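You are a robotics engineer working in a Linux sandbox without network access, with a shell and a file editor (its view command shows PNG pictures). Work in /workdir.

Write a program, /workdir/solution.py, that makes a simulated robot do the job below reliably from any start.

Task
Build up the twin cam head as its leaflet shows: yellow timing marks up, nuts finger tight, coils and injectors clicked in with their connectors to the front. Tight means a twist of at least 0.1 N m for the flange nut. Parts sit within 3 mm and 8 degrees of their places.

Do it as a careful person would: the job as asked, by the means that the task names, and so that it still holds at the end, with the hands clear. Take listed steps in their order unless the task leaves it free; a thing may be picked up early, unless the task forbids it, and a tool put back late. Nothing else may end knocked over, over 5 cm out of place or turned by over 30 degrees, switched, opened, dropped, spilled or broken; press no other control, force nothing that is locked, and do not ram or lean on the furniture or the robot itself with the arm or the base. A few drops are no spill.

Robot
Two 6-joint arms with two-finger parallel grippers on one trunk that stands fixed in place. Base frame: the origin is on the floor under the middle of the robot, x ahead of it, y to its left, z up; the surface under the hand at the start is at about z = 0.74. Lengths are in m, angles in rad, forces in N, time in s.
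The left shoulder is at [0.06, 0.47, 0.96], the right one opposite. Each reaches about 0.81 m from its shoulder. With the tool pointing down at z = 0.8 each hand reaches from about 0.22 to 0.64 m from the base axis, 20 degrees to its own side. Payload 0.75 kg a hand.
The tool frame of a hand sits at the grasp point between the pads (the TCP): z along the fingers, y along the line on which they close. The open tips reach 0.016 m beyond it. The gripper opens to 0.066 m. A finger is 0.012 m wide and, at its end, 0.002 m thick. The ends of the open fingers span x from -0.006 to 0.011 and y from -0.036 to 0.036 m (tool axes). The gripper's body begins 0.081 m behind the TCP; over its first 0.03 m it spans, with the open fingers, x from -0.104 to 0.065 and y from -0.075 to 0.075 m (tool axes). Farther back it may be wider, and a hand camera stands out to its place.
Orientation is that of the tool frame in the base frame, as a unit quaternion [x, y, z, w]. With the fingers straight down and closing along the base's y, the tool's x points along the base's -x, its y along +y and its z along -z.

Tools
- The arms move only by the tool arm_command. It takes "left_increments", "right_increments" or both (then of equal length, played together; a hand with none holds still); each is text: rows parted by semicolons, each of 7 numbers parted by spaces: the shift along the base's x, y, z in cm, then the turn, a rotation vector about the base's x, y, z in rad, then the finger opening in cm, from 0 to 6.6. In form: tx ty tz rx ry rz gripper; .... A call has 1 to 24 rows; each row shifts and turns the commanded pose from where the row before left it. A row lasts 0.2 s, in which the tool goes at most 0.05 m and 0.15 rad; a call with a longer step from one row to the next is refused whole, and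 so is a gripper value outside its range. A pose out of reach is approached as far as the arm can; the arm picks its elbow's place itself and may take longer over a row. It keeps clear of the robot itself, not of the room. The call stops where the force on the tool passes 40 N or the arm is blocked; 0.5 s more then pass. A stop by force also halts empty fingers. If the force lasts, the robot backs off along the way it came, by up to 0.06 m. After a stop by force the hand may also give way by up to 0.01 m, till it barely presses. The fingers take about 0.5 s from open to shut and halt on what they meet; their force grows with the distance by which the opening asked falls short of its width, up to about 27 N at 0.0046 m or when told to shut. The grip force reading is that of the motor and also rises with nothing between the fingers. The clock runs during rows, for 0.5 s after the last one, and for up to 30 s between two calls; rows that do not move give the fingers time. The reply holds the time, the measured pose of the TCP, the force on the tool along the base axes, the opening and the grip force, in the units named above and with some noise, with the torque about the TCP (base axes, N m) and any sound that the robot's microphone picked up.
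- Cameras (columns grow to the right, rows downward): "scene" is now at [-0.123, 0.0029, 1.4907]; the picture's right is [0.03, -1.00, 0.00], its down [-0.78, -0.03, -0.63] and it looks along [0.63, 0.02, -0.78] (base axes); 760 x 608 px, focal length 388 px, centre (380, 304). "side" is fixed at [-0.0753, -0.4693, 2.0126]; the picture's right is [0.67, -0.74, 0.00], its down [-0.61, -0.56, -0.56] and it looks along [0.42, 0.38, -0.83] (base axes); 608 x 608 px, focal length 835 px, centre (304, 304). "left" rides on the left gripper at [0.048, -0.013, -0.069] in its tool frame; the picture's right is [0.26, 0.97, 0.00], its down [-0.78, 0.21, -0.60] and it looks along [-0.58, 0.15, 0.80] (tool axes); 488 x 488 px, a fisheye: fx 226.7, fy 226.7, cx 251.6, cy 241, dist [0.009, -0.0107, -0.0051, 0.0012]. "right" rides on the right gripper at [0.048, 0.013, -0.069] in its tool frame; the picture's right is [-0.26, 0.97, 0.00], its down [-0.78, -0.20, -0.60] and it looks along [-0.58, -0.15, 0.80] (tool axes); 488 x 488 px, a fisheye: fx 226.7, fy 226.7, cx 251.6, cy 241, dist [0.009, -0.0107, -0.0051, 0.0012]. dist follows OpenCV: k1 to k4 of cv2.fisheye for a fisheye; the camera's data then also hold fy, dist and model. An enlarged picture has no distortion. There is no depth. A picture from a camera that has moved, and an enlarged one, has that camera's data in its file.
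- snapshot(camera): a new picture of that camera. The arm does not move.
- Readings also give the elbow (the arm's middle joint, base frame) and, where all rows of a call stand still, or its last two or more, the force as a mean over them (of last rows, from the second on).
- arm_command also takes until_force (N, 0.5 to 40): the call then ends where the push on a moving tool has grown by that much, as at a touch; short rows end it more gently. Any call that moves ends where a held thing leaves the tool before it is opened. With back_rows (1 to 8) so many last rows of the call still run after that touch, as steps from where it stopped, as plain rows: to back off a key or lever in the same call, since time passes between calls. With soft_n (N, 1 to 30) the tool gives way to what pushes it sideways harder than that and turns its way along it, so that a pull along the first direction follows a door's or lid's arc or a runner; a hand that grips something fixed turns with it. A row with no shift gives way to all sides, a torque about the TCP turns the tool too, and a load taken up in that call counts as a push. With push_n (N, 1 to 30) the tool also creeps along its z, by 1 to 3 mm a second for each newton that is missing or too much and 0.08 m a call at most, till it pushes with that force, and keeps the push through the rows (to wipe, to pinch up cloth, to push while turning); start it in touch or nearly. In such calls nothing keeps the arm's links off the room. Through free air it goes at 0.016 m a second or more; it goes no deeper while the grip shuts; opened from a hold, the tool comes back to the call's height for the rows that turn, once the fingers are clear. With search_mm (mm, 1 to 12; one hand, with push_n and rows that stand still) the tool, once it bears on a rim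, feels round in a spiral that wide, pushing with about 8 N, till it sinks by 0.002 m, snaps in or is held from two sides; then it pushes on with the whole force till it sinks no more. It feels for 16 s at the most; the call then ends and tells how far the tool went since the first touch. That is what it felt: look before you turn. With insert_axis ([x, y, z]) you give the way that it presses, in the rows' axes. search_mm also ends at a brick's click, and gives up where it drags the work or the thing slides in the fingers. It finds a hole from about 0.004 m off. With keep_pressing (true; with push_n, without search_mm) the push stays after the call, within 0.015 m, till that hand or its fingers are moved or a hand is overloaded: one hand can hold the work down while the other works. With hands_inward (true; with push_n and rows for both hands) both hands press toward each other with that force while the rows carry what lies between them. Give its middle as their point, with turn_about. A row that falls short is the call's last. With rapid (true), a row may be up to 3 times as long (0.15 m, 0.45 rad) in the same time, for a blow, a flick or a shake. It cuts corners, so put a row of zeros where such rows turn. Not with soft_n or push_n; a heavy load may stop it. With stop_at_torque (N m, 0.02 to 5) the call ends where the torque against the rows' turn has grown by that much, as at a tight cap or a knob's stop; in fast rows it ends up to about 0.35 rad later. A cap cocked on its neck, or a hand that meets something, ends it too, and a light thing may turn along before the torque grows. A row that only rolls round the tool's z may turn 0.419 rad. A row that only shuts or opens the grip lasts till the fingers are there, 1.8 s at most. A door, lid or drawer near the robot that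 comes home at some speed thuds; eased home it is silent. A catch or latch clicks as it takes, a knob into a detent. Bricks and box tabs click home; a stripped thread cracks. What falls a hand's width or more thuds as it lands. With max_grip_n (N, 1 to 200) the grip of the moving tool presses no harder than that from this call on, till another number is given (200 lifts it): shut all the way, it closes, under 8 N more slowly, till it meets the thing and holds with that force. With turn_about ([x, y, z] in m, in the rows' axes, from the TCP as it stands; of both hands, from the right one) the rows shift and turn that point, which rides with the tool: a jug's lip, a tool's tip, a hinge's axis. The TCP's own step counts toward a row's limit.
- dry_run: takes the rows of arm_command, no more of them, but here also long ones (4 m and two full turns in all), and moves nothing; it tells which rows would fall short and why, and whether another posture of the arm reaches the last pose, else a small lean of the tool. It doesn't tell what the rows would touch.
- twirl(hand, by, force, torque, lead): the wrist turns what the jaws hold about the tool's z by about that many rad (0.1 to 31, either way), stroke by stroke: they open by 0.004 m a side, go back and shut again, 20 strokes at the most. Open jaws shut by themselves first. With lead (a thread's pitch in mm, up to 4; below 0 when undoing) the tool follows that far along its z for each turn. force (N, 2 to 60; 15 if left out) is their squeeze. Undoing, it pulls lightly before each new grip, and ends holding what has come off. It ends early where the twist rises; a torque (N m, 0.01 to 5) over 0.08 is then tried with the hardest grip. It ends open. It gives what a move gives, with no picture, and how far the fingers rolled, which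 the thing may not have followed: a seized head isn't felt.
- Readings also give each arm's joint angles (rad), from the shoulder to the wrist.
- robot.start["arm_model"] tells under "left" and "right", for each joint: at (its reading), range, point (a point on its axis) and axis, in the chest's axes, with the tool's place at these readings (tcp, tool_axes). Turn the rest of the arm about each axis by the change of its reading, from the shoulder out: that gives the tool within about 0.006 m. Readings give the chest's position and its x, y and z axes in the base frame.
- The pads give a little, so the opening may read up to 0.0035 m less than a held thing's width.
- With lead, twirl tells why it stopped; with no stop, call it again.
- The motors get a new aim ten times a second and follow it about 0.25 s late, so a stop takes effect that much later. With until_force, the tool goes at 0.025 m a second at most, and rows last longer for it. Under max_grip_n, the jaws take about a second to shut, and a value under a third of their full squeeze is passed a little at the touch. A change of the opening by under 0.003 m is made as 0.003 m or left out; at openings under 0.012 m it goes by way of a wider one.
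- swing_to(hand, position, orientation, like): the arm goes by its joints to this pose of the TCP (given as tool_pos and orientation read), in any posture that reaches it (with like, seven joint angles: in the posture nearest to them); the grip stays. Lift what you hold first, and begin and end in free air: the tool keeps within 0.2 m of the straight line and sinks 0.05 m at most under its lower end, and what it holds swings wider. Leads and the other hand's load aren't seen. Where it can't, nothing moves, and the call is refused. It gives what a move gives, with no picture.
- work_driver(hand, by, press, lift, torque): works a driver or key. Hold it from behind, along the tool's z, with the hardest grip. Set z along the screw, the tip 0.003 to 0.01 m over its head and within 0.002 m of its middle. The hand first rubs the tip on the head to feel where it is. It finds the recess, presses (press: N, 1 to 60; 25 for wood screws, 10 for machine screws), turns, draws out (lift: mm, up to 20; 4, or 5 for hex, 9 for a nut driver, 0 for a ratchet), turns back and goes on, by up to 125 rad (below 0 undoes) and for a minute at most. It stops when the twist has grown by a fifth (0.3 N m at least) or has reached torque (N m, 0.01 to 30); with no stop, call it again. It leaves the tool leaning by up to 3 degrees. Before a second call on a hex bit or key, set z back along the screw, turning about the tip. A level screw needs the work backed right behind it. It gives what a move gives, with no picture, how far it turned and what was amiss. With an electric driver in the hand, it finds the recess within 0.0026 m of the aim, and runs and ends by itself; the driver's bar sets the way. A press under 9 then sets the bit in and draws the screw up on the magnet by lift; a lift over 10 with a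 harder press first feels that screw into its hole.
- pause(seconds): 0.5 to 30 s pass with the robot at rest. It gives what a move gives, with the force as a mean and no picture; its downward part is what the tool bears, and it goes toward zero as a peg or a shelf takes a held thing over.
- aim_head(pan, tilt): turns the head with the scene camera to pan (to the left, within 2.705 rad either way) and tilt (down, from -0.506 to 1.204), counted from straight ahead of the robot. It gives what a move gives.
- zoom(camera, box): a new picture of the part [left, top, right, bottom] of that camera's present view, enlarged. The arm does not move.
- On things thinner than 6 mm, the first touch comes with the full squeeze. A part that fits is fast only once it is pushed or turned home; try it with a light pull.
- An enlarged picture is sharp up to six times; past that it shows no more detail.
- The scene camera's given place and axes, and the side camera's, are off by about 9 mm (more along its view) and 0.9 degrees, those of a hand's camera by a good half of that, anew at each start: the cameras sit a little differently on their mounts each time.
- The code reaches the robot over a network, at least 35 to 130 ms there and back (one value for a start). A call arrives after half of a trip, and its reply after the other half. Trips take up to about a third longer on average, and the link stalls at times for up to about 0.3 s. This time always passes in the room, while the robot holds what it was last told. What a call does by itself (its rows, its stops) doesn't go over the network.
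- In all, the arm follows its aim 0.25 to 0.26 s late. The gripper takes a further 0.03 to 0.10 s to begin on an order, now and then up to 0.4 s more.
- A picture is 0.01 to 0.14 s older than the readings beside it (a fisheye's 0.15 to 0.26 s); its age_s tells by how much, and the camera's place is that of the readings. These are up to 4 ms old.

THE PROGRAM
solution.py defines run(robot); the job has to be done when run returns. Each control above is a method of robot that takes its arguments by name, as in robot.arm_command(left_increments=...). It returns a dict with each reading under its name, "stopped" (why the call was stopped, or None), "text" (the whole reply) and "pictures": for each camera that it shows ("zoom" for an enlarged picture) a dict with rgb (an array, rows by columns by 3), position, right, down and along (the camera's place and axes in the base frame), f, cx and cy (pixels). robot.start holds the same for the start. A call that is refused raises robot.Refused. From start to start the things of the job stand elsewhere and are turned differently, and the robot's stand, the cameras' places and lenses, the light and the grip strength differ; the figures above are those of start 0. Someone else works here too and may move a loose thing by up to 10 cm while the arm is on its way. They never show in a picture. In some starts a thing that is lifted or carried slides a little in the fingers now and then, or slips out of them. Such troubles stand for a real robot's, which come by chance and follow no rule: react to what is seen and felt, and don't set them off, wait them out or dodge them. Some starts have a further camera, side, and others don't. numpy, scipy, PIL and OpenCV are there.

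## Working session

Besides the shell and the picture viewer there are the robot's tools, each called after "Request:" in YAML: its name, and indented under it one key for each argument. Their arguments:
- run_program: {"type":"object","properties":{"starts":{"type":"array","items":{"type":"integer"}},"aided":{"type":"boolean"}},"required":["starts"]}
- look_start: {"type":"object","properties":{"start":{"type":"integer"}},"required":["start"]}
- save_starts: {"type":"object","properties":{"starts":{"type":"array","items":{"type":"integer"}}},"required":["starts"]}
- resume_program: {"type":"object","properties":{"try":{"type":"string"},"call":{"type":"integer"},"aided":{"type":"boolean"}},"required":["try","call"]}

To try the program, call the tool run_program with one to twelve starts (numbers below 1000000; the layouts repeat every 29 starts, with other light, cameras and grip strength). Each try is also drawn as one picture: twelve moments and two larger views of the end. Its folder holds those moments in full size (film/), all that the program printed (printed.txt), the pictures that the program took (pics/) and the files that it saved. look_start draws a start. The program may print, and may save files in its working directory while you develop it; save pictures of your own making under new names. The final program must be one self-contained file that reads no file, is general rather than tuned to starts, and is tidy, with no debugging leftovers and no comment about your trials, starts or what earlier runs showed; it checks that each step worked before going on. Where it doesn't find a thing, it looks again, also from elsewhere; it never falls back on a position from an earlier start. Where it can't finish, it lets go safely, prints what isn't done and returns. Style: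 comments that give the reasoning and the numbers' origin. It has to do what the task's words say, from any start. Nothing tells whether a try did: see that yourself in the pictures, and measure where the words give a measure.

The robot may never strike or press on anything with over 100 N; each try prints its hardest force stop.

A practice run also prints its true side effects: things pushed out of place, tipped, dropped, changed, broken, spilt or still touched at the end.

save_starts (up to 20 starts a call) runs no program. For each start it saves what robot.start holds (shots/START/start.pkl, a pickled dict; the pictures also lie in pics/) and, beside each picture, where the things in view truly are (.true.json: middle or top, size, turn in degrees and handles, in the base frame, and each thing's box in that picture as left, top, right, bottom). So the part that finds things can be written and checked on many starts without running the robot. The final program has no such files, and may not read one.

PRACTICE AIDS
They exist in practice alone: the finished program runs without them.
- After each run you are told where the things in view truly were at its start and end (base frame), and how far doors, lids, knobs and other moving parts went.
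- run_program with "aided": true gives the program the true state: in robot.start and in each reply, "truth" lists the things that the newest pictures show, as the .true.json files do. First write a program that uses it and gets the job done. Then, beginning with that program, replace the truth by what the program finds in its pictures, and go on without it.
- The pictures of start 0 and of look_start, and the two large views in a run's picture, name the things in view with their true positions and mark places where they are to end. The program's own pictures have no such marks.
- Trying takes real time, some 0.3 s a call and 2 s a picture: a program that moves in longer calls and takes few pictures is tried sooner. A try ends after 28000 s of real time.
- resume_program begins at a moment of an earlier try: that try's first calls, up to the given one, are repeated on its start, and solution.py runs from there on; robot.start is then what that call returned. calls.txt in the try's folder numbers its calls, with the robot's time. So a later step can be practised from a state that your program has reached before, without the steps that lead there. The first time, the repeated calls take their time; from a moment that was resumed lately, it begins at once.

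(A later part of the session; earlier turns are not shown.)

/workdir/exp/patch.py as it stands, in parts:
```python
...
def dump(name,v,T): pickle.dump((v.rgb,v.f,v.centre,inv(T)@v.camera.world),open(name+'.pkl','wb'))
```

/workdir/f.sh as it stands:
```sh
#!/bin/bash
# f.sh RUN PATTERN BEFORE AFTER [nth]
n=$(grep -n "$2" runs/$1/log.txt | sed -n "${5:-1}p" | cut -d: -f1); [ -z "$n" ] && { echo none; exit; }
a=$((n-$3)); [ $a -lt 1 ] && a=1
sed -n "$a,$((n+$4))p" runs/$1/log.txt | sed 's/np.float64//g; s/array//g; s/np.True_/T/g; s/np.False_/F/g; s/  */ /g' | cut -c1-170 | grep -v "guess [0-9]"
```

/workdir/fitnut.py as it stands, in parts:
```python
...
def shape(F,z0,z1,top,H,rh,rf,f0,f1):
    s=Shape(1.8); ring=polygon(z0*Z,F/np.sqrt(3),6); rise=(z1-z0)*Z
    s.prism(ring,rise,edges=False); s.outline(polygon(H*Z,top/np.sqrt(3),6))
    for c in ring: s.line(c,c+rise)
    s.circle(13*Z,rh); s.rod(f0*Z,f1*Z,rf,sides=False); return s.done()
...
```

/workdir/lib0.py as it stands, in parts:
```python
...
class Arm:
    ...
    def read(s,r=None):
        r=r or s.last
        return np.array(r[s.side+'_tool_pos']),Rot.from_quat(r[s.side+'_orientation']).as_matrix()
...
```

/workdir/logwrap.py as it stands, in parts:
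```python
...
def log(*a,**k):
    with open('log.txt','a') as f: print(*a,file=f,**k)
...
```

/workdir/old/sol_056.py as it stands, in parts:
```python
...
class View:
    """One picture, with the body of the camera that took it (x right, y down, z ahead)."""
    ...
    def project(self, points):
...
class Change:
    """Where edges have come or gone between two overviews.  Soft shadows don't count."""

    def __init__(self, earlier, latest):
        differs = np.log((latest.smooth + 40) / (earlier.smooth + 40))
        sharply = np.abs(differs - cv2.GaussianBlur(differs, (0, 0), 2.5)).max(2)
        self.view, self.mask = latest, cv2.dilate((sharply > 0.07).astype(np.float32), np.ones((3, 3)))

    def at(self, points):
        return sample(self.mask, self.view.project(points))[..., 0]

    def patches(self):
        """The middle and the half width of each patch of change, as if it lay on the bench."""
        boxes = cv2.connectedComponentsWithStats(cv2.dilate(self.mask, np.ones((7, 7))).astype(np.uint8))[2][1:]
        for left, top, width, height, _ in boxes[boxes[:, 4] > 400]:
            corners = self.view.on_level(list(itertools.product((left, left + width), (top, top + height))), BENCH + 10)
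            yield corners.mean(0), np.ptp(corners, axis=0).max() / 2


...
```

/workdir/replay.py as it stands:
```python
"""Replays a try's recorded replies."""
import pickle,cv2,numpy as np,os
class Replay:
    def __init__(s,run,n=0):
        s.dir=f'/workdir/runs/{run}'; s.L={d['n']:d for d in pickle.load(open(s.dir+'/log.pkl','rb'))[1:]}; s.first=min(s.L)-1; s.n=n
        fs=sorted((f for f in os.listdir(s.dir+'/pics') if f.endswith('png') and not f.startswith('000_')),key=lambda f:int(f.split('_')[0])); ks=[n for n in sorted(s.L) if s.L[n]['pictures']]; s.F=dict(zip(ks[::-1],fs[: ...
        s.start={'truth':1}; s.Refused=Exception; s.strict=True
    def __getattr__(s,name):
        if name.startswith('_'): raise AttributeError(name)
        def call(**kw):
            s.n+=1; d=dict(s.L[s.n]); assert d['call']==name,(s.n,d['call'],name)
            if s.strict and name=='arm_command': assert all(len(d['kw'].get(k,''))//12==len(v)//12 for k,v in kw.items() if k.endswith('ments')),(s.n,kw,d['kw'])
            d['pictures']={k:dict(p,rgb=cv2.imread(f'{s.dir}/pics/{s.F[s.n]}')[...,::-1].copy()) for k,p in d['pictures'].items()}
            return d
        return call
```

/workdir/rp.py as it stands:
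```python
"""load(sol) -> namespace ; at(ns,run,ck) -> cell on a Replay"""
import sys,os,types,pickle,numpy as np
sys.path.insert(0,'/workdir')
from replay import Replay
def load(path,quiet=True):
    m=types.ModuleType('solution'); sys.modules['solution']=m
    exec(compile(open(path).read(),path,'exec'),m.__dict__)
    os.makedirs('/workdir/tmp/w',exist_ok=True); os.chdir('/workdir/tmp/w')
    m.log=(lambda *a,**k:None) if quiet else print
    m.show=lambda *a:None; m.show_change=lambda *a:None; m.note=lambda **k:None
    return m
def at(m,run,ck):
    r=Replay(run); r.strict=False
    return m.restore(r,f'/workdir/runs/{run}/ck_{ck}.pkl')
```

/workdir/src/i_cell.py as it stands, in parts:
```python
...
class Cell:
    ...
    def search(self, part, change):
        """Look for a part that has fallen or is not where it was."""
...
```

```bash
cd /workdir && cat > l.sh <<'E'
#!/bin/bash
# l.sh RUN FROM N
sed -n "$2,$(($2+$3))p" runs/$1/log.txt | sed 's/np.float64//g; s/array//g; s/np.True_/T/g; s/np.False_/F/g; s/  */ /g' | cut -c1-${4:-170} | grep -v "guess \|seam\|changed\|patch\|checkpoint case"
E
chmod +x l.sh; ./l.sh 056_start62 32 40; echo; ./l.sh 056_start59 520 50; echo; ./l.sh 056_start61 60 25
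```

```text
 LOST tappet [582.83 331.89 766.54 0.27 -0.08 -59.91] None None t 95.5
TROUBLE the tappet slipped out of the fingers ('v002', ([581., 325., 755.]), [(([591., 299., 761.]), 91, 173.0), (([581., 377., 755.]), 0, -90.0)])
===== fit_tappet [ 45. -62. 71.] attempt 1 t 95.5 call 55
 [v003] FOUND tappet 0.80 False [599.25 307.11 753.27] z [ 0.1 1. -0. ] ('v004', ([598., 302., 753.]), [(([591., 299., 761.]), 91, 173.0), (([525., 325., 755.]), 0, -90.0
 grasp tappet left merit 0.70 tool [ 0.64 0. -0.77] [ 3.06 0. 17.57]
 grasp tappet left merit -0.32 tool [ 0.57 0. -0.82] [ 3.28 0. 17.29]
 grasp tappet right merit -1.05 tool [ 0. 0. -1.] [ 0. 0. 12.]
 righting tappet left 348 tool [ 0.05 0.47 -0.88] lean 90
 [v005] look tappet marks 0.49 part 0.00 0.00 [0. 0. 0. 0. 0. 0.] hand [-0.16 1.25 -0.1 0.1 -0.09 -0.08]
TROUBLE the tappet is not where it was ('v006', ([598., 302., 753.]), [(([591., 299., 761.]), 91, 173.0), (([525., 325., 755.]), 0, -90.0)])
===== fit_tappet [ 45. -62. 71.] attempt 2 t 122.6 call 75
 [v007] FOUND tappet 0.67 False [599.23 307.12 753.27] z [0.1 1. 0. ] ('v008', ([598., 302., 753.]), [(([591., 299., 761.]), 91, 173.0), (([525., 325., 755.]), 0, -90.0)]
 grasp tappet left merit 0.70 tool [ 0.64 0. -0.77] [ 3.06 0. 17.57]
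 grasp tappet left merit -0.34 tool [ 0.57 0. -0.82] [ 3.28 0. 17.29]
 grasp tappet right merit -1.05 tool [ 0. 0. -1.] [ 0. 0. 12.]
 righting tappet left 351 tool [ 0.04 0.44 -0.9 ] lean 90
 [v009] look tappet marks 0.78 part 0.31 0.41 [ 5.98 0.18 -3.49 0.8 -4.04 0.02] hand [ 0.08 -0.01 -0.02 0.03 -0. 0.04]
TROUBLE the tappet is not where it was ('v010', ([598., 302., 753.]), [(([591., 299., 761.]), 91, 173.0), (([525., 325., 755.]), 0, -90.0)])
===== fit_tappet [ 45. -62. 71.] attempt 3 t 150.3 call 94

 LOST tappet [568.19 386.54 767.05 -0.32 0.3 -58.96] None None t 412.8
TROUBLE the tappet slipped out of the fingers ('v037', ([581., 377., 755.]), [(([591., 378., 760.]), 72, -89.0), (([588., 334., 761.]), 62, -55.0)])
===== fit_tappet [ 45. -26. 71.] attempt 1 t 412.8 call 270

 LOST tappet [568.46 378.06 766.11 -0.16 0.01 -45.26] None None t 152.8
TROUBLE the tappet slipped out of the fingers ('v005', ([580., 377., 755.]), [(([588., 383., 759.]), 0, -89.0), (([581., 429., 755.]), 0, -90.0)])
===== fit_tappet [ 45. -26. 71.] attempt 1 t 152.8 call 89
 [v006] FOUND tappet 0.89 False [584.44 387.01 755.16] z [-0. 0. 1.] ('v007', ([592., 384., 755.]), [(([588., 383., 759.]), 0, -89.0), (([581., 429., 755.]), 0, -90.0)])
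 grasp tappet left merit 0.68 tool [ 0.71 0. -0.71] [ 2.83 0. 17.83]
 grasp tappet left merit 0.68 tool [ 0.71 0. -0.71] [ 2.83 0. 17.83]
 grasp tappet left merit 1.00 tool [ 0.17 0. -0.98] [ 1.58 0. 15.28]
 [v008] look tappet marks 0.81 part 0.10 0.14 [-12.28 -3.36 -0.66 0. -0.45 0. ] hand [ 0.01 -0.02 0.02 -0.07 0.1 -0.03]
TROUBLE the tappet is not where it was ('v009', ([592., 384., 755.]), [(([562., 350., 759.]), 180, -6.0), (([581., 429., 755.]), 0, -90.0)])
===== fit_tappet [ 45. -26. 71.] attempt 2 t 174.3 call 108
 [v010] FOUND tappet 0.84 False [561.36 355.55 750.95] z [-0. 0. -1.] ('v011', ([569., 353., 751.]), [(([562., 350., 759.]), 180, -6.0), (([525., 377., 755.]), 0, -90.0)]
 grasp tappet left merit 0.68 tool [ 0.71 0. -0.71] [ 2.83 0. 17.83]
```

```bash
cd /workdir && cat > mos.py <<'E'
"""mos.py COLS H file... -> tmp/a.jpg ; file may end in :r (right square only) """
import sys,cv2,numpy as np,glob
cols,H=int(sys.argv[1]),int(sys.argv[2]); ims=[]
for f in sys.argv[3:]:
    f,_,o=f.partition(':'); run,_,v=f.partition('/'); p=glob.glob(f'/workdir/runs/{run}/{v}*')[0] if not f.startswith('/') else f; im=cv2.imread(p)
    if o=='r': im=im[:,-732:]
    if o=='c': h,w=im.shape[:2]; im=im[h//4:3*h//4,w//2-h//4:w//2+h//4]
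    ims.append(cv2.resize(im,(int(im.shape[1]*H/im.shape[0]),H),interpolation=cv2.INTER_AREA))
rows=[np.hstack(ims[i:i+cols]) for i in range(0,len(ims),cols)]; W=max(r.shape[1] for r in rows)
cv2.imwrite('/workdir/tmp/a.jpg',np.vstack([np.pad(r,((0,0),(0,W-r.shape[1]),(0,0))) for r in rows]))
E
python3 mos.py 3 480 056_start62/v003:c 056_start62/v005:r 056_start62/v009:r 056_start61/v006:c 056_start61/v008:r 056_start61/v010:c
```

```text
(no output)
```

View /workdir/tmp/a.jpg

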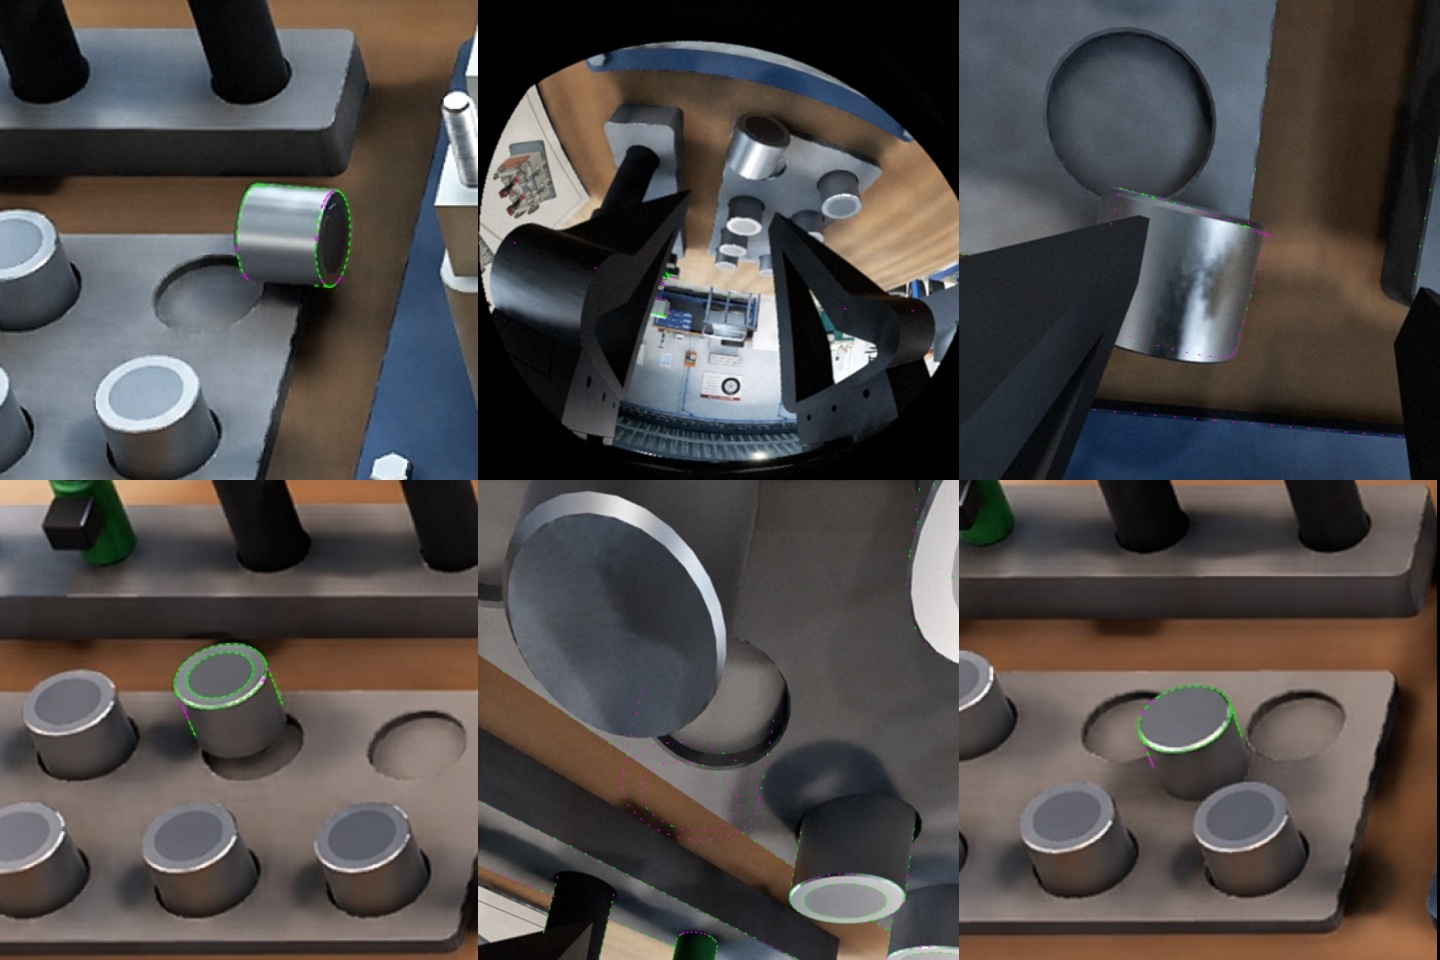

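```bash
cd /workdir && grep -n "does not reach" runs/056_start6{2,3,4}/log.txt | cut -c1-110 | awk 'NR%3==1' | head -20; ./f.sh 056_start63 "does not reach" 12 12; python3 - <<'E'
import pickle,numpy as np,re
for run,pat in (('056_start63','does not reach'),('056_start62','does not reach .39'),('056_start64','does not reach .270')):
    L={d['n']:d for d in pickle.load(open(f'/workdir/runs/{run}/log.pkl','rb'))}
    T=open(f'/workdir/runs/{run}/log.txt').read().split('\n'); k=0
    for i,l in enumerate(T):
        if re.search(pat,l) and 'call' in T[i+1] and k<5:
            k+=1; n=int(T[i+1].split()[-1]); n=max(m for m in range(n-5,n+1) if 'left_joint angles' in L[m]); print(run,n,L[n]['left_joint angles'],L[n]['left_tool_pos'])
print(np.array(L[0]['arm_model']['left']['range']))
E
```

```text
runs/056_start62/log.txt:984:TROUBLE the left arm does not reach [547. 409. 790.] ('v111', array([544., 399., 
runs/056_start62/log.txt:1008:TROUBLE the left arm does not reach [639. 158. 852.] ('v117', array([537., 402.,
runs/056_start62/log.txt:1017:TROUBLE the left arm does not reach [391. 340. 764.] ('v120', array([538., 399.,
runs/056_start63/log.txt:258:TROUBLE the left arm does not reach [391. 338. 765.] ('v031', array([387., 330., 
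runs/056_start63/log.txt:267:TROUBLE the left arm does not reach [391. 338. 765.] ('v034', array([388., 330., 
runs/056_start63/log.txt:276:TROUBLE the left arm does not reach [556. 110. 852.] ('v037', array([388., 330., 
runs/056_start63/log.txt:381:TROUBLE the left arm does not reach [393. 341. 762.] ('v051', array([573., 375., 
runs/056_start63/log.txt:390:TROUBLE the left arm does not reach [555. 162. 847.] ('v054', array([575., 376., 
runs/056_start63/log.txt:399:TROUBLE the left arm does not reach [393. 341. 762.] ('v057', array([575., 380., 
runs/056_start64/log.txt:1238:TROUBLE the left arm does not reach [657. 437. 792.] ('v167', array([385., 212.,
runs/056_start64/log.txt:1254:TROUBLE the left arm does not reach [615. 398. 883.] ('v171', array([484., 279.,
runs/056_start64/log.txt:1279:TROUBLE the left arm does not reach [270. 620. 980.] ('v176', array([662., 443.,
runs/056_start64/log.txt:1287:TROUBLE the left arm does not reach [270. 620. 980.] ('v179', array([650., 383.,
runs/056_start64/log.txt:1293:TROUBLE the left arm does not reach [270. 620. 980.] ('v182', array([650., 383.,
runs/056_start64/log.txt:1299:TROUBLE the left arm does not reach [270. 620. 980.] ('v185', array([650., 383.,
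runs/056_start64/log.txt:1307:TROUBLE the left arm does not reach [270. 620. 980.] ('v188', array([649., 325.,
runs/056_start64/log.txt:1313:TROUBLE the left arm does not reach [270. 620. 980.] ('v191', array([649., 325.,
runs/056_start64/log.txt:1319:TROUBLE the left arm does not reach [270. 620. 980.] ('v194', array([649., 325.,
runs/056_start64/log.txt:1325:TROUBLE the left arm does not reach [270. 620. 980.] ('v197', array([649., 325.,
 guess tappet 0.78 0 True [392.97 338.79 753.44] lean 179
 [v028] FOUND tappet 0.78 True [392.97 338.79 753.44] z [ 0. 0.01 -1. ] ('v029', ([385., 329., 753.]), [(([386., 330., 752.]), 180, 169.0), (([525., 429., 755.]), 0, -90.
 grasp tappet left merit -1.00 tool [ 0.17 0. -0.98] [ 1.58 0. 15.28]
 grasp tappet right merit -1.00 tool [ 0. 0. -1.] [ 0. 0. 12.]
 righting tappet left 128 tool [-0.29 -0.65 -0.7 ] lean 179
 [v030] look tappet marks 0.71 part 0.83 0.80 [ 0.83 1.06 1.93 -0.24 -2.05 2.6 ] hand [ 0.04 0.04 0.08 -0.03 0.05 -0.02]
 at [-0.38 0.22 0.27 -0.04 -0.14 0.16]
 grip 26.5 [-0.41 0.11 0.18 -0.16 -0.35 -0.03] 31.2
 lifted [ 1.07 0.65 23.42 -0. -0.12 -0.25] [ 5.8 -0.4 -4.3] t 470.4 call 298
 put down tappet 113 [384.11 350.86 753.95] lean 90 tool [ 0.33 -0.61 -0.72]
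TROUBLE the left arm does not reach [391. 338. 765.] ('v031', ([387., 330., 775.]), [(([387., 330., 775.]), 180, 169.0), (([525., 429., 755.]), 0, -90.0)])
===== fit_tappet [-45. -26. 71.] attempt 2 t 470.4 call 299
 put down tappet 113 [384.11 350.86 753.95] lean 90 tool [ 0.33 -0.61 -0.72]
TROUBLE the left arm does not reach [391. 338. 765.] ('v032', ([388., 330., 793.]), [(([388., 330., 794.]), 180, 168.0), (([525., 429., 755.]), 0, -90.0)])
===== fit_tappet [-45. -26. 71.] attempt 3 t 472.7 call 301
 grasp tappet left merit 0.88 tool [ 0.42 0. -0.91] [ 3.63 0. 16.69]
TROUBLE the left arm does not reach [556. 110. 852.] ('v033', ([388., 330., 793.]), [(([388., 330., 794.]), 180, 169.0), (([525., 429., 755.]), 0, -90.0)])
===== fit_tappet [-45. -26. 71.] attempt 4 t 472.7 call 302
 put down tappet 113 [384.11 350.86 753.95] lean 90 tool [ 0.33 -0.61 -0.72]
TROUBLE the left arm does not reach [391. 338. 765.] ('v034', ([388., 330., 812.]), [(([388., 331., 812.]), 180, 171.0), (([525., 429., 755.]), 0, -90.0)])
===== fit_tappet [-45. -26. 71.] attempt 5 t 480.7 call 304
 grasp tappet left merit 0.88 tool [ 0.42 0. -0.91] [ 3.63 0. 16.69]
TROUBLE the left arm does not reach [556. 110. 852.] ('v035', ([388., 330., 812.]), [(([388., 331., 812.]), 180, 171.0), (([525., 429., 755.]), 0, -90.0)])
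056_start63 298 [0.019, 0.616, 0.0, 1.934, 0.766, 1.147, -2.55] [0.3837, 0.3371, 0.7801]
056_start63 300 [0.019, 0.569, 0.0, 1.934, 0.752, 1.183, -2.513] [0.3848, 0.3371, 0.7987]
056_start63 300 [0.019, 0.569, 0.0, 1.934, 0.752, 1.183, -2.513] [0.3848, 0.3371, 0.7987]
056_start63 303 [0.019, 0.522, 0.0, 1.934, 0.74, 1.218, -2.482] [0.3853, 0.337, 0.8168]
056_start63 303 [0.019, 0.522, 0.0, 1.934, 0.74, 1.218, -2.482] [0.3853, 0.337, 0.8168]
056_start62 602 [0.485, 0.703, 0.0, 1.742, -1.175, 0.988, 2.311] [0.5323, 0.395, 0.7945]
056_start62 604 [0.485, 0.658, 0.0, 1.745, -1.148, 1.005, 2.264] [0.5325, 0.395, 0.8137]
056_start62 607 [0.485, 0.609, 0.0, 1.751, -1.115, 1.018, 2.211] [0.5319, 0.3941, 0.8319]
056_start62 610 [0.485, 0.565, 0.0, 1.74, -1.086, 1.037, 2.155] [0.5334, 0.3924, 0.8525]
056_start64 1287 [-0.159, 0.787, 0.0, 1.539, -1.843, -0.724, -2.016] [0.6306, 0.4327, 0.7958]
056_start64 1287 [-0.159, 0.787, 0.0, 1.539, -1.843, -0.724, -2.016] [0.6306, 0.4327, 0.7958]
056_start64 1287 [-0.159, 0.787, 0.0, 1.539, -1.843, -0.724, -2.016] [0.6306, 0.4327, 0.7958]
056_start64 1287 [-0.159, 0.787, 0.0, 1.539, -1.843, -0.724, -2.016] [0.6306, 0.4327, 0.7958]Traceback (most recent call last):
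  File "<stdin>", line 7, in <module>
ValueError: max() iterable argument is empty
```

```bash
cd /workdir && python3 ep.py 056_start{58,59,61,62,63,64,65} | grep -v tappet | cut -c1-330
```

```text
58 L1067 injector from 657,494,830 F.70(652,498,776|16) put0 F.76(654,493,775|0)
58 L1149 injector from 634,418,933 NS NS F.51(722,383,744|90) NH F.42(722,383,744|90) NH F.37(713,387,743|90) NH NS NS NS F.45(730,390,752|90) NH **FAILED**
58 L1879 coil from 663,392,874 F.81(654,393,796|0)
58 L1930 coil from 662,333,874 F.88(655,333,796|0)
59 L2211 injector from 547,375,872 F.63(545,422,752|90) put0 F.70(641,490,775|0) put0 F.79(638,497,775|0)
61 L377 injector from 637,472,876 F.73(637,471,790|27) NH F.64(645,476,783|27) NH F.64(674,456,760|51) NH F.60(693,497,754|90) NW F.67(663,494,761|70) NH F.59(629,482,789|24) MISS F.48(673,496,764|139) NH F.53(689,462,758|50) NH F.64(684,478,757|49) NH **FAILED**
61 L708 injector from 620,474,832 F.68(611,494,745|81) NG F.69(658,448,762|57) NH F.52(656,442,773|90) NW F.65(643,442,788|50) NW F.52(603,498,754|81) REACH F.57(611,494,745|81) REACH F.60(627,472,762|90) NW F.52(677,440,773|90) NW **FAILED**
61 L1071 coil from 489,288,908 F.52(567,338,759|88) STOP F.51(550,323,770|103) NW F.68(537,369,758|88) put88 F.76(393,335,754|88) put0 F.80(655,394,796|0) NG F.68(660,397,796|0) STOP F.60(654,394,797|0) NG F.49(655,394,796|0) NG F.40(659,396,796|8) put0 F.75(655,393,796|0) NG F.68(653,393,797|0) STOP F.53(655,393,797|0) NG **FAI
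64 L878 injector from 657,484,833 NS F.54(629,472,788|132) NW F.86(555,403,752|90) put0 F.76(662,487,775|0) put0 F.74(660,490,775|0) put0 F.79(660,490,775|0) put0 F.66(659,478,775|0) put0 F.72(655,477,775|0) put0 F.79(650,484,775|0)
64 L1211 injector from 492,267,901 F.76(387,210,748|90) put0 REACH put0 REACH REACH put0 REACH STOP put0 REACH REACH REACH REACH **FAILED**
65 L739 injector from 625,439,874 F.70(548,564,748|90) put0 F.77(650,470,775|0)
65 L888 injector from 485,270,935 F.85(416,91,748|90) put90 F.65(390,340,748|90) put0 F.69(651,423,775|0) STOP F.59(647,421,777|0) put0 F.70(652,423,775|0) put0 NI NI put0 F.69(652,423,775|0) put0 F.69(652,423,775|0) put0 F.66(652,423,775|0) put0 F.71(651,422,776|0) put0 F.71(652,422,775|0) put0 F.63(652,423,775|0) put0 F.70(652
65 L2438 coil from 546,148,1000 NS NS NS NS NS NS NS NS NS **FAILED**
65 L2984 coil from 589,158,997 SEAT F.85(706,465,764|72) put0 F.77(647,311,796|0)
```

```bash
cd /workdir && cat > tmp/c1.py <<'E'
import sys; sys.path.insert(0,'/workdir')
from rp import *
import cv2,re,glob
m=load('/workdir/old/sol_056.py')
out=[]
for run in sorted(glob.glob('/workdir/runs/056_start*')):
    if not os.path.isdir(run): continue
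    run=run.split('/')[-1]; want=False
    for l in open(f'/workdir/runs/{run}/log.txt'):
        if l.startswith('DROP'): want=True
        if want and 'checkpoint case' in l:
            want=False; n=re.search(r'case(\d+)',l)[1]; c=at(m,run,'case'+n); w=c.case['wanted']; out.append((run,n,w.name))
            if w.name=='tappet': continue
            im=cv2.imread(f'/workdir/runs/{run}/case{n}.png'); v=m.View(dict(rgb=im,f=c.case['f'],cx=c.case['cx'],cy=c.case['cy']),c.scene.camera)
            print(run,n,w.name,[(t['name'][:20],np.round(np.array(t['centre'])*1000),t['tilt']) for t in c.case['truth'] if w.name in t['name']])
            p=v.project(np.array([600,350,780.])).astype(int); cv2.imwrite(f'/workdir/tmp/w/c_{run[-2:]}_{n}.jpg',im[max(p[1]-380,0):p[1]+260,max(p[0]-600,0):p[0]+500])
pickle.dump(out,open('/workdir/tmp/firsts.pkl','wb'))
E
python3 tmp/c1.py; python3 mos.py 3 370 $(ls /workdir/tmp/w/c_*.jpg | head -15)
```

```text
056_start58 1009 injector []
056_start58 1120 injector []
056_start58 1360 coil []
056_start58 1438 coil []
056_start59 1293 injector []
056_start59 1461 injector []
056_start61 516 injector []
056_start61 777 injector []
056_start61 1001 coil []
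056_start61 1392 coil []
056_start63 724 injector []
056_start64 866 injector []
056_start64 1245 injector []
056_start65 706 injector []
056_start65 852 injector []
056_start65 2263 coil []
056_start65 2537 coil []
```

View /workdir/tmp/a.jpg

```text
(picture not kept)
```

```bash
cd /workdir && sed -n 120,191p src/c_shapes.py; sed -n '888,2438p' runs/056_start65/log.txt | grep -E "righting|put down|TROUBLE|look inj" | sed 's/np.float64//g; s/array//g; s/  */ /g' | cut -c1-120 | sed -n '22,42p'; echo; sed -n '1071,1900p' runs/056_start61/log.txt | grep -E "righting|put down|TROUBLE|look coil|^  at|STOPPED" | sed 's/np.float64//g; s/array//g; s/  */ /g' | cut -c1-120 | sed -n '17,32p'
```

```text
    s = Shape(4)
    s.box((-80, 80), (-9, 9), (0, BRIDGE_HEIGHT), edges=False)
    s.outline(rectangle((-80, 80), (-9, 9), BRIDGE_HEIGHT))
    for end in (-1, 1):
        for z in (0, BRIDGE_HEIGHT):
            s.circle((end * 70, 0, z), 4.3)
        for x in (33, 57, 80):
            s.line((end * x, -9, 0), (end * x, 9, 0))
        for y in (-9, 9):
            s.outline([(end * 45 + 12 * np.cos(a), y, 12 * np.sin(a)) for a in np.linspace(0, np.pi, 6)], closed=False)
            s.line((end * 80, y, 0), (end * 80, y, BRIDGE_HEIGHT))
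            s.line((end * 57, y, 0), (end * 80, y, 0))
            s.line((0, y, 0), (end * 33, y, 0))
    return s.done()


def nut_shape():
    """Origin under the flange; two of its flats face along y."""
    s = Shape(1.8)
    ring, rise = polygon(1.7 * Z, NUT_FLATS / np.sqrt(3), 6), 11 * Z
    s.prism(ring, rise, edges=False)
    for corner in ring:
        s.line(corner, corner + rise)
    s.outline(polygon(12.9 * Z, 12 / np.sqrt(3), 6))       # the top, inside its chamfer
    for z in (0, NUT_HEIGHT):
        s.circle(z * Z, 4.75)
    s.rod(0.2 * Z, 1.35 * Z, 8.6, sides=False)
    return s.done()


def injector_shape():
    """Origin in the middle of its top; the connector points along -x."""
    s = Shape(2)
    s.rod(-10 * Z, 0 * Z, 5.9, rims=(False, True), sides=False)
    s.rod(-6.4 * Z, -3.4 * Z, 6.7, sides=False)                     # upper sealing ring
    s.rod(-45.1 * Z, -12.1 * Z, 8.85, rims=(False, False))          # the body, and its chamfered ends
    s.rod(-45.8 * Z, -11.4 * Z, 7.9, sides=False)
    s.box((-21, -8), (-6.5, 6.5), (-26.9, -16.1))
    s.rod(-62.2 * Z, -45.8 * Z, 6.7, rims=(False, False))           # the nozzle, and its tip
    s.rod(-INJECTOR_LENGTH * Z, -62.2 * Z, 5.4, rims=(True, False), sides=False)
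    for z in (-54.2, -52.7):                                        # lower sealing ring
        s.circle(z * Z, 6.8)
    return s.done()


def coil_shape():
    """Origin in the middle of its top; the connector points along -x."""
    s = Shape(3)
    s.box((-14.5, 14.5), (-14.5, 14.5), (-20, -0.7), edges=False)
    s.outline(rectangle((-13, 13), (-13, 13), 0))
    s.box((-29, -14.5), (-8.5, 8.5), (-16.1, -5.5))
    s.rod(-43.5 * Z, -20 * Z, 13.35, rims=(True, False))
    s.rod(-COIL_LENGTH * Z, -43.5 * Z, 10.5, rims=(True, False))
    return s.done()


def finger_shape(side):
    """The finger on that side of the hand's y; origin in the middle of its tip's inner edge."""
    def section(back):
        return np.array([(5.2 + 0.193 * back, side * 0.094 * back, -back),
                         (5.2 + 0.193 * back, side * (0.4 + 0.488 * back), -back),
                         (-5.2 - 0.339 * back, side * (0.4 + 0.488 * back), -back),
                         (-5.2 - 0.339 * back, side * 0.094 * back, -back)])
    s = Shape(2)
    tip, middle, root = section(0), section(38), section(52)
    for a, b in ((tip[1], middle[1]), (tip[3], middle[3]), (tip[0], tip[3])):
        s.line(a, b)
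    for x in (2.7, -8.5):       # the window in the finger
        s.line((-1.4, side * 1.8, -17.7), (x, side * 3.8, -38))
    s.solid(tip + (0, -side * 0.4, 0.4), root + (0.6, -side * 0.4, 0))
    s.solid(root, root - 45 * Z)
    return s.done()
 [v128] look injector marks 0.71 part 0.54 0.54 [ 0.1 0.1 -0.72 -2.85 0.21 1.75] hand [-0. 0.01 0.01 0.01 0. 0. ]
 [v129] look injector marks 0.77 part 0.54 0.54 [-0.04 0.08 -0.02 -0.36 0.16 -0.1 ] hand [-0. -0. -0. -0. -0. 0.]
TROUBLE the injector does not go in ('v130', ([656., 433., 804.]), [])
 [v131] look injector marks 0.75 part 0.56 0.56 [ 0.05 0.02 -0.11 0.06 -0.37 0.2 ] hand [-0. 0.01 0.01 -0. -0. 0. ]
 [v132] look injector marks 0.64 part 0.51 0.52 [ 0.04 0.02 0.12 -0.01 0.03 -0.05] hand [-0.03 0.06 -0.02 -0.09 -0.05 -0
 [v133] look injector marks 0.64 part 0.65 0.61 [-0.3 0.41 -0.16 -0.17 0.31 0.69] hand [-0.08 0.11 -0.09 -0.18 -0.13 -0.
 [v134] look injector marks 0.64 part 0.56 0.54 [-0.4 0.07 -0.15 -0. -0.01 0.18] hand [-0.05 0.06 -0.08 -0.12 -0.1 -0.04
 [v135] look injector marks 0.62 part 0.58 0.57 [-0.05 -0.03 -0.2 -0.01 -0.01 0.21] hand [-0.05 -0. -0.08 -0.1 -0.06 -0.
TROUBLE the injector does not go in ('v136', ([487., 169., 848.]), [])
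 put down injector 39 [653.52 429.2 812.4 ] lean 0 tool [ 0.07 -0.21 -0.97]
 [v137] look injector marks 0.77 part 0.54 0.56 [-0.79 -0.38 -0.02 1.9 -2.77 1.99] hand [ 0.17 -0.01 -0.01 -0.03 -0.03 -
 righting injector left 65 tool [ 0.08 -0.23 -0.97] lean 0
 [v140] look injector marks 0.77 part 0.59 0.63 [-0.26 -0.37 1.11 -0.2 0.91 1.12] hand [ 0.11 0.03 0.12 -0.11 -0.07 0.08
 put down injector 33 [653.52 429.2 812.4 ] lean 0 tool [ 0.09 -0.23 -0.97]
 [v141] look injector marks 0.78 part 0.56 0.56 [ 0.19 -0.95 -0.65 1.05 0.21 1.72] hand [ 0. 0. -0. 0.01 0. -0.01]
 righting injector left 65 tool [ 0.08 -0.23 -0.97] lean 0
 [v144] look injector marks 0.76 part 0.57 0.56 [-0.19 -0.58 1.31 0.07 0.37 1.16] hand [ 0.17 -0.02 0.08 -0.1 -0.03 0. ]
 put down injector 43 [653.52 429.2 812.4 ] lean 0 tool [ 0.06 -0.23 -0.97]
 [v145] look injector marks 0.76 part 0.51 0.54 [ 0.4 -1.14 -0.53 0.58 1.21 5.05] hand [ 0.1 -0. 0.03 -0.07 -0.03 0. ]
 righting injector left 65 tool [ 0.09 -0.23 -0.97] lean 0
 [v148] look injector marks 0.8 part 0.56 0.62 [-0.09 -0.54 0.95 -0.07 1.12 0.5 ] hand [ 0.13 0.02 0.1 -0.09 -0.07 0.02]

 [v172] look coil marks 0.78 part 0.77 0.77 [ 0.1 0.18 -0.64 0.49 -0.01 0.67] hand [-0.03 0.06 0.02 -0.01 -0.01 -0.01]
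 righting coil left 47 tool [ 0.58 -0.54 -0.62] lean 0
 [v175] look coil marks 0.73 part 0.74 0.74 [-8.02 4.24 0.27 -0.38 -3.82 -1.69] hand [-0.05 0.02 0.02 -0.01 -0.02 0.03]
 STOPPED stopped in row 8 (left hand): the force on the tool passed its limit at 40 N (the readings are from after the s
 at [17.2 -0.52 53.58 -1.01 -6.66 -0.13]
TROUBLE the fingers do not get to the coil ('v176', ([668., 391., 796.]), [])
 righting coil left 45 tool [ 0.41 -0.1 -0.91] lean 4
 STOPPED stopped in row 23 (left hand): the force on the tool passed its limit at 48 N (the readings are from after the 
TROUBLE the left arm was stopped on its way ('v179', ([668., 394., 796.]), [])
 righting coil left 46 tool [ 0.61 -0.5 -0.61] lean 0
 [v182] look coil marks 0.7 part 0.70 0.70 [-12.06 5.74 -1.4 -1.86 -6.35 -0.34] hand [-0.03 -0.03 -0.08 -0.05 -0.05 0.01
 righting coil left 45 tool [ 0.38 -0.14 -0.92] lean 6
 [v183] look coil marks 0.85 part 0.83 0.83 [12.2 -5.66 -0.6 1.86 6.85 -1.27] hand [ 0.01 -0.01 -0.02 -0.01 0.01 -0. ]
 righting coil left 46 tool [ 0.6 -0.51 -0.61] lean 1
 [v184] look coil marks 0.82 part 0.74 0.74 [-2.91 0.93 -0.47 0.13 -1.25 5.08] hand [-0. 0.07 0. -0.01 0.01 -0.02]
 at [-2.42 -1.66 -2.56 0.14 2.97 -0.09]
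```

```bash
cd /workdir && cp -r src old/src_056 && cat > tmp/c2.py <<'E'
import sys; sys.path.insert(0,'/workdir')
from rp import *
import cv2,re,glob,time
m=load('/workdir/old/sol_056.py')
for run,n,name in pickle.load(open('/workdir/tmp/firsts.pkl','rb')):
    c=at(m,run,'case'+n); w=c.case['wanted']; ch=m.Change(w.before,c.case['overview'])
    print(run[-2:],n,name[:3],w.origin[:2].round().astype(int),' '.join('(%d,%d|%d)'%(*p[:2],r) for p,r in ch.patches()))
E
python3 tmp/c2.py | cut -c1-200
```

```text
58 65 tap [586 333] (766,740|28) (705,351|44) (693,412|37) (630,397|22) (599,340|39) (516,148|23) (517,52|21) (504,216|23) (499,127|26) (504,185|15) (494,97|22)
58 176 tap [586 385] (764,739|36) (709,357|46) (701,411|45) (649,474|88) (599,389|41) (522,52|20) (511,134|27) (508,211|19) (507,178|12) (486,115|21)
58 294 tap [585 489] (771,744|31) (697,407|38) (698,354|34) (695,467|29) (600,478|66) (613,20|23) (518,44|16) (497,119|42) (509,217|14) (501,179|14)
58 529 tap [530 332] (702,407|45) (694,350|35) (678,461|20) (637,467|25) (536,237|51) (528,334|36) (506,131|29) (517,47|16)
58 659 tap [530 384] (772,749|37) (704,410|49) (703,352|45) (684,460|26) (634,467|20) (533,363|59) (508,214|28) (502,122|37) (498,87|15)
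58 741 tap [529 436] (774,739|35) (710,354|53) (703,415|47) (656,213|50) (673,461|18) (633,166|18) (633,473|16) (528,437|36) (504,220|24) (503,177|16) (499,119|22) (485,96|15)
58 1009 inj [654 493] (771,740|34) (689,517|46) (697,409|33) (693,354|36) (674,460|20) (637,452|28) (631,284|21) (506,118|44) (517,50|17) (499,215|23) (499,178|14)
58 1120 inj [654 447] (771,742|27) (703,391|60) (680,473|59) (626,394|18) (506,133|26) (507,212|21) (500,90|20)
58 1360 coi [654 393] (731,425|73) (766,745|29) (702,355|40) (646,282|24) (639,474|21) (503,124|33) (504,229|23)
58 1438 coi [655 333] (730,366|74) (768,740|36) (708,103|18) (638,470|21) (628,396|20) (502,221|26) (507,175|13) (498,122|22) (487,93|18)
59 65 tap [570 335] (763,745|53) (697,418|56) (696,361|52) (672,467|22) (636,287|37) (629,-185|20) (620,-268|19) (589,352|49) (616,465|39) (599,25|28) (602,-74|26) (560,303|22) (541,-172|13) (487,116|
59 281 tap [569 387] (759,749|43) (695,419|52) (687,355|45) (664,463|23) (667,516|18) (628,285|30) (589,367|59) (613,470|20) (596,21|29) (611,-60|14) (500,121|42) (501,49|20) (506,-537|22) (482,196|38
59 583 tap [568 439] (793,87|30) (755,745|37) (703,357|62) (741,436|20) (719,210|41) (680,416|38) (665,463|24) (667,514|19) (625,297|34) (620,394|54) (621,476|16) (582,444|52) (597,22|24) (485,121|41)
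59 671 tap [514 334] (755,747|36) (698,422|57) (694,355|52) (665,461|22) (667,513|20) (646,-571|22) (623,299|39) (621,-69|25) (617,463|22) (618,402|24) (622,348|16) (615,493|21) (601,21|27) (484,346|6
59 737 tap [513 386] (776,746|59) (698,357|50) (694,417|52) (673,514|26) (666,465|22) (630,293|28) (616,-60|23) (615,454|28) (619,401|27) (618,355|17) (592,-84|22) (589,20|24) (539,-86|14) (540,-186|2
59 994 tap [512 438] (770,742|52) (691,353|52) (682,417|41) (694,-63|17) (672,467|22) (631,286|25) (624,-53|28) (623,356|17) (619,392|22) (604,-75|25) (616,460|22) (588,21|23) (542,-139|18) (539,-181|
59 1151 tap [511 490] (754,746|33) (693,354|53) (684,414|44) (679,-57|28) (690,186|18) (670,467|27) (670,516|24) (610,222|48) (624,290|33) (621,342|32) (614,-56|20) (620,457|20) (615,391|18) (603,80|1
59 1293 inj [637 496] (764,746|43) (688,414|47) (686,352|44) (659,490|62) (665,465|28) (625,293|32) (616,-56|19) (564,389|97) (594,-80|16) (541,-92|16) (542,-161|23) (487,171|99) (502,51|13) (389,-170
59 1461 inj [637 450] (762,752|41) (692,420|53) (695,355|50) (634,398|102) (630,291|36) (609,-64|33) (533,-172|14) (503,51|23) (482,115|46) (483,199|37)
61 100 tap [573 379] (588,387|40) (176,-466|22) (179,657|42)
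61 426 tap [517 483] (515,487|38) (321,640|42) (176,-467|23)
61 516 inj [642 488] (682,486|63) (178,659|39)
61 777 inj [642 442] (732,421|55) (644,480|88) (179,658|31)
61 1001 coi [641 388] (649,376|147) (668,441|42) (611,270|26) (514,377|25) (502,215|31) (178,667|21)
61 1392 coi [642 328] (717,361|78) (663,384|38) (532,301|70) (493,882|57) (178,658|40)
62 66 tap [582 330] (597,321|56) (497,89|14) (214,486|17)
62 297 tap [582 382] (866,221|243) (790,330|76) (739,9|18) (584,383|42) (186,619|22)
62 547 tap [582 434] (556,417|68) (215,490|19)
62 642 tap [582 486] (590,491|46) (214,489|16)
63 101 tap [589 386] (848,888|139) (952,744|49) (852,-483|65) (798,740|61) (678,361|128) (715,416|56) (703,519|34) (687,463|33) (654,-67|70) (693,-244|35) (684,-100|25) (646,-570|27) (639,464|33) (616
63 249 tap [533 386] (863,884|124) (949,740|46) (859,-467|73) (800,745|60) (725,420|64) (720,352|61) (710,875|30) (691,461|27) (652,-148|137) (685,508|23) (692,-186|26) (690,-263|21) (573,242|103) (62
63 340 tap [533 438] (890,896|97) (948,735|44) (845,-482|53) (802,742|65) (717,419|56) (721,872|42) (715,357|57) (702,517|35) (638,431|84) (650,-52|68) (685,-108|25) (687,-246|35) (653,25|41) (603,289
63 428 tap [533 490] (832,898|156) (956,741|40) (842,-472|95) (801,742|62) (696,411|78) (714,354|52) (692,512|22) (673,449|44) (655,-54|69) (694,-183|24) (690,-244|34) (683,-110|23) (595,283|84) (649,
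63 724 inj [659 494] (884,894|104) (950,736|46) (867,-478|70) (800,740|59) (723,416|62) (730,871|58) (721,352|62) (680,468|103) (649,-91|74) (688,-218|62) (686,-114|27) (574,247|105) (648,-573|24) (62
64 160 tap [580 480] (942,742|28) (673,396|21) (587,483|32) (202,-490|26)
64 216 tap [525 324] (936,728|27) (872,911|38) (650,406|72) (524,317|43) (503,114|16) (198,-486|29) (212,487|17) (191,623|22)
64 465 tap [524 375] (866,900|57) (691,345|31) (529,377|28) (210,-489|17)
64 546 tap [524 427] (730,259|44) (592,301|17) (522,427|36) (501,112|21) (200,-490|27) (190,628|17)
64 773 tap [524 480] (932,733|27) (555,486|68) (506,137|20)
64 866 inj [649 484] (932,729|31) (876,911|31) (673,473|70) (486,78|20) (212,485|18) (189,-463|16)
64 1245 inj [649 438] (836,868|36) (683,432|63) (497,82|22) (384,211|42) (196,-483|29) (190,622|23)
65 96 tap [577 367] (853,863|82) (840,-489|88) (786,725|60) (745,858|65) (711,398|63) (702,333|55) (685,495|34) (627,382|81) (695,-208|20) (677,-284|25) (569,229|106) (637,-588|31) (626,458|38) (570,-
65 266 tap [577 419] (799,855|130) (830,-485|90) (786,723|61) (801,36|34) (748,161|71) (703,389|55) (703,333|58) (687,498|29) (627,434|90) (674,-285|23) (567,248|108) (636,-587|32) (624,344|21) (615,-
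65 394 tap [577 471] (801,857|126) (910,722|29) (840,-490|80) (790,721|63) (710,404|64) (707,340|60) (706,178|27) (624,427|119) (681,496|30) (690,-205|22) (674,-282|23) (560,227|104) (605,5|41) (617,-
65 490 tap [521 367] (840,862|89) (829,-490|93) (784,722|66) (812,903|31) (781,126|33) (783,193|24) (725,858|51) (712,395|66) (705,341|56) (661,443|81) (681,495|30) (677,-280|25) (630,5|47) (560,225|1
65 547 tap [521 419] (803,854|127) (900,718|33) (830,-486|94) (789,728|69) (707,401|59) (703,339|56) (668,439|52) (677,494|26) (695,-204|25) (672,-274|29) (576,276|94) (614,-116|64) (612,365|32) (633,
65 643 tap [521 471] (795,857|128) (901,713|25) (835,-489|88) (796,721|71) (797,125|29) (781,190|24) (706,407|61) (705,335|54) (686,446|31) (674,493|23) (676,-270|31) (565,230|106) (611,4|48) (628,453
65 706 inj [647 475] (797,857|128) (832,-491|92) (792,724|68) (786,197|30) (792,48|29) (686,389|82) (704,338|55) (668,462|70) (676,-279|24) (568,227|108) (632,-586|30) (607,-78|29) (603,-231|79) (603,
65 852 inj [647 429] (796,855|130) (831,-491|91) (789,725|62) (800,125|35) (784,196|27) (674,437|96) (703,335|56) (676,-276|27) (565,239|107) (624,-588|32) (624,377|16) (610,-83|31) (609,-119|29) (607
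65 2263 coi [646 375] (798,858|127) (907,721|26) (837,-499|88) (791,726|65) (801,45|35) (799,121|28) (696,410|122) (777,194|20) (679,-283|22) (568,228|109) (613,-96|39) (631,-586|27) (567,-531|80) (59
65 2537 coi [645 315] (799,856|127) (907,722|29) (691,269|295) (834,-490|92) (823,-1|73) (788,726|67) (697,184|22) (674,-276|27) (612,4|44) (613,-100|43) (626,-589|29) (606,-226|86) (564,-536|74) (584
```

```bash
cd /workdir && cat > tmp/c3.py <<'E'
import sys; sys.path.insert(0,'/workdir')
from rp import *
import cv2
m=load('/workdir/old/sol_056.py'); rows=[]
for run,n in (('056_start65',96),('056_start58',65)):
    c=at(m,run,'case%d'%n); w=c.case['wanted']; a,b=w.before,c.case['overview']; ch=m.Change(a,b)
    d=np.log((b.smooth+40)/(a.smooth+40)); print(a.rgb.shape,np.median(d,(0,1)),cv2.phaseCorrelate(a.smooth.mean(2),b.smooth.mean(2)))
    s=np.s_[100:400,300:900]
    rows.append(np.hstack([b.rgb[s],np.clip(128+d*800,0,255)[s].astype(np.uint8),np.dstack([ch.mask*255]*3)[s].astype(np.uint8)]))
cv2.imwrite('/workdir/tmp/a.jpg',np.vstack(rows)[...,::-1])
E
python3 tmp/c3.py
```

```text
(608, 1520, 3) [0. 0. 0.] ((9.276318917272874e-05, 0.49401590631970294), 0.9620686523755392)
(608, 1520, 3) [0. 0. 0.] ((0.007316748301946063, 0.49665387239934944), 0.9652371906121572)
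```

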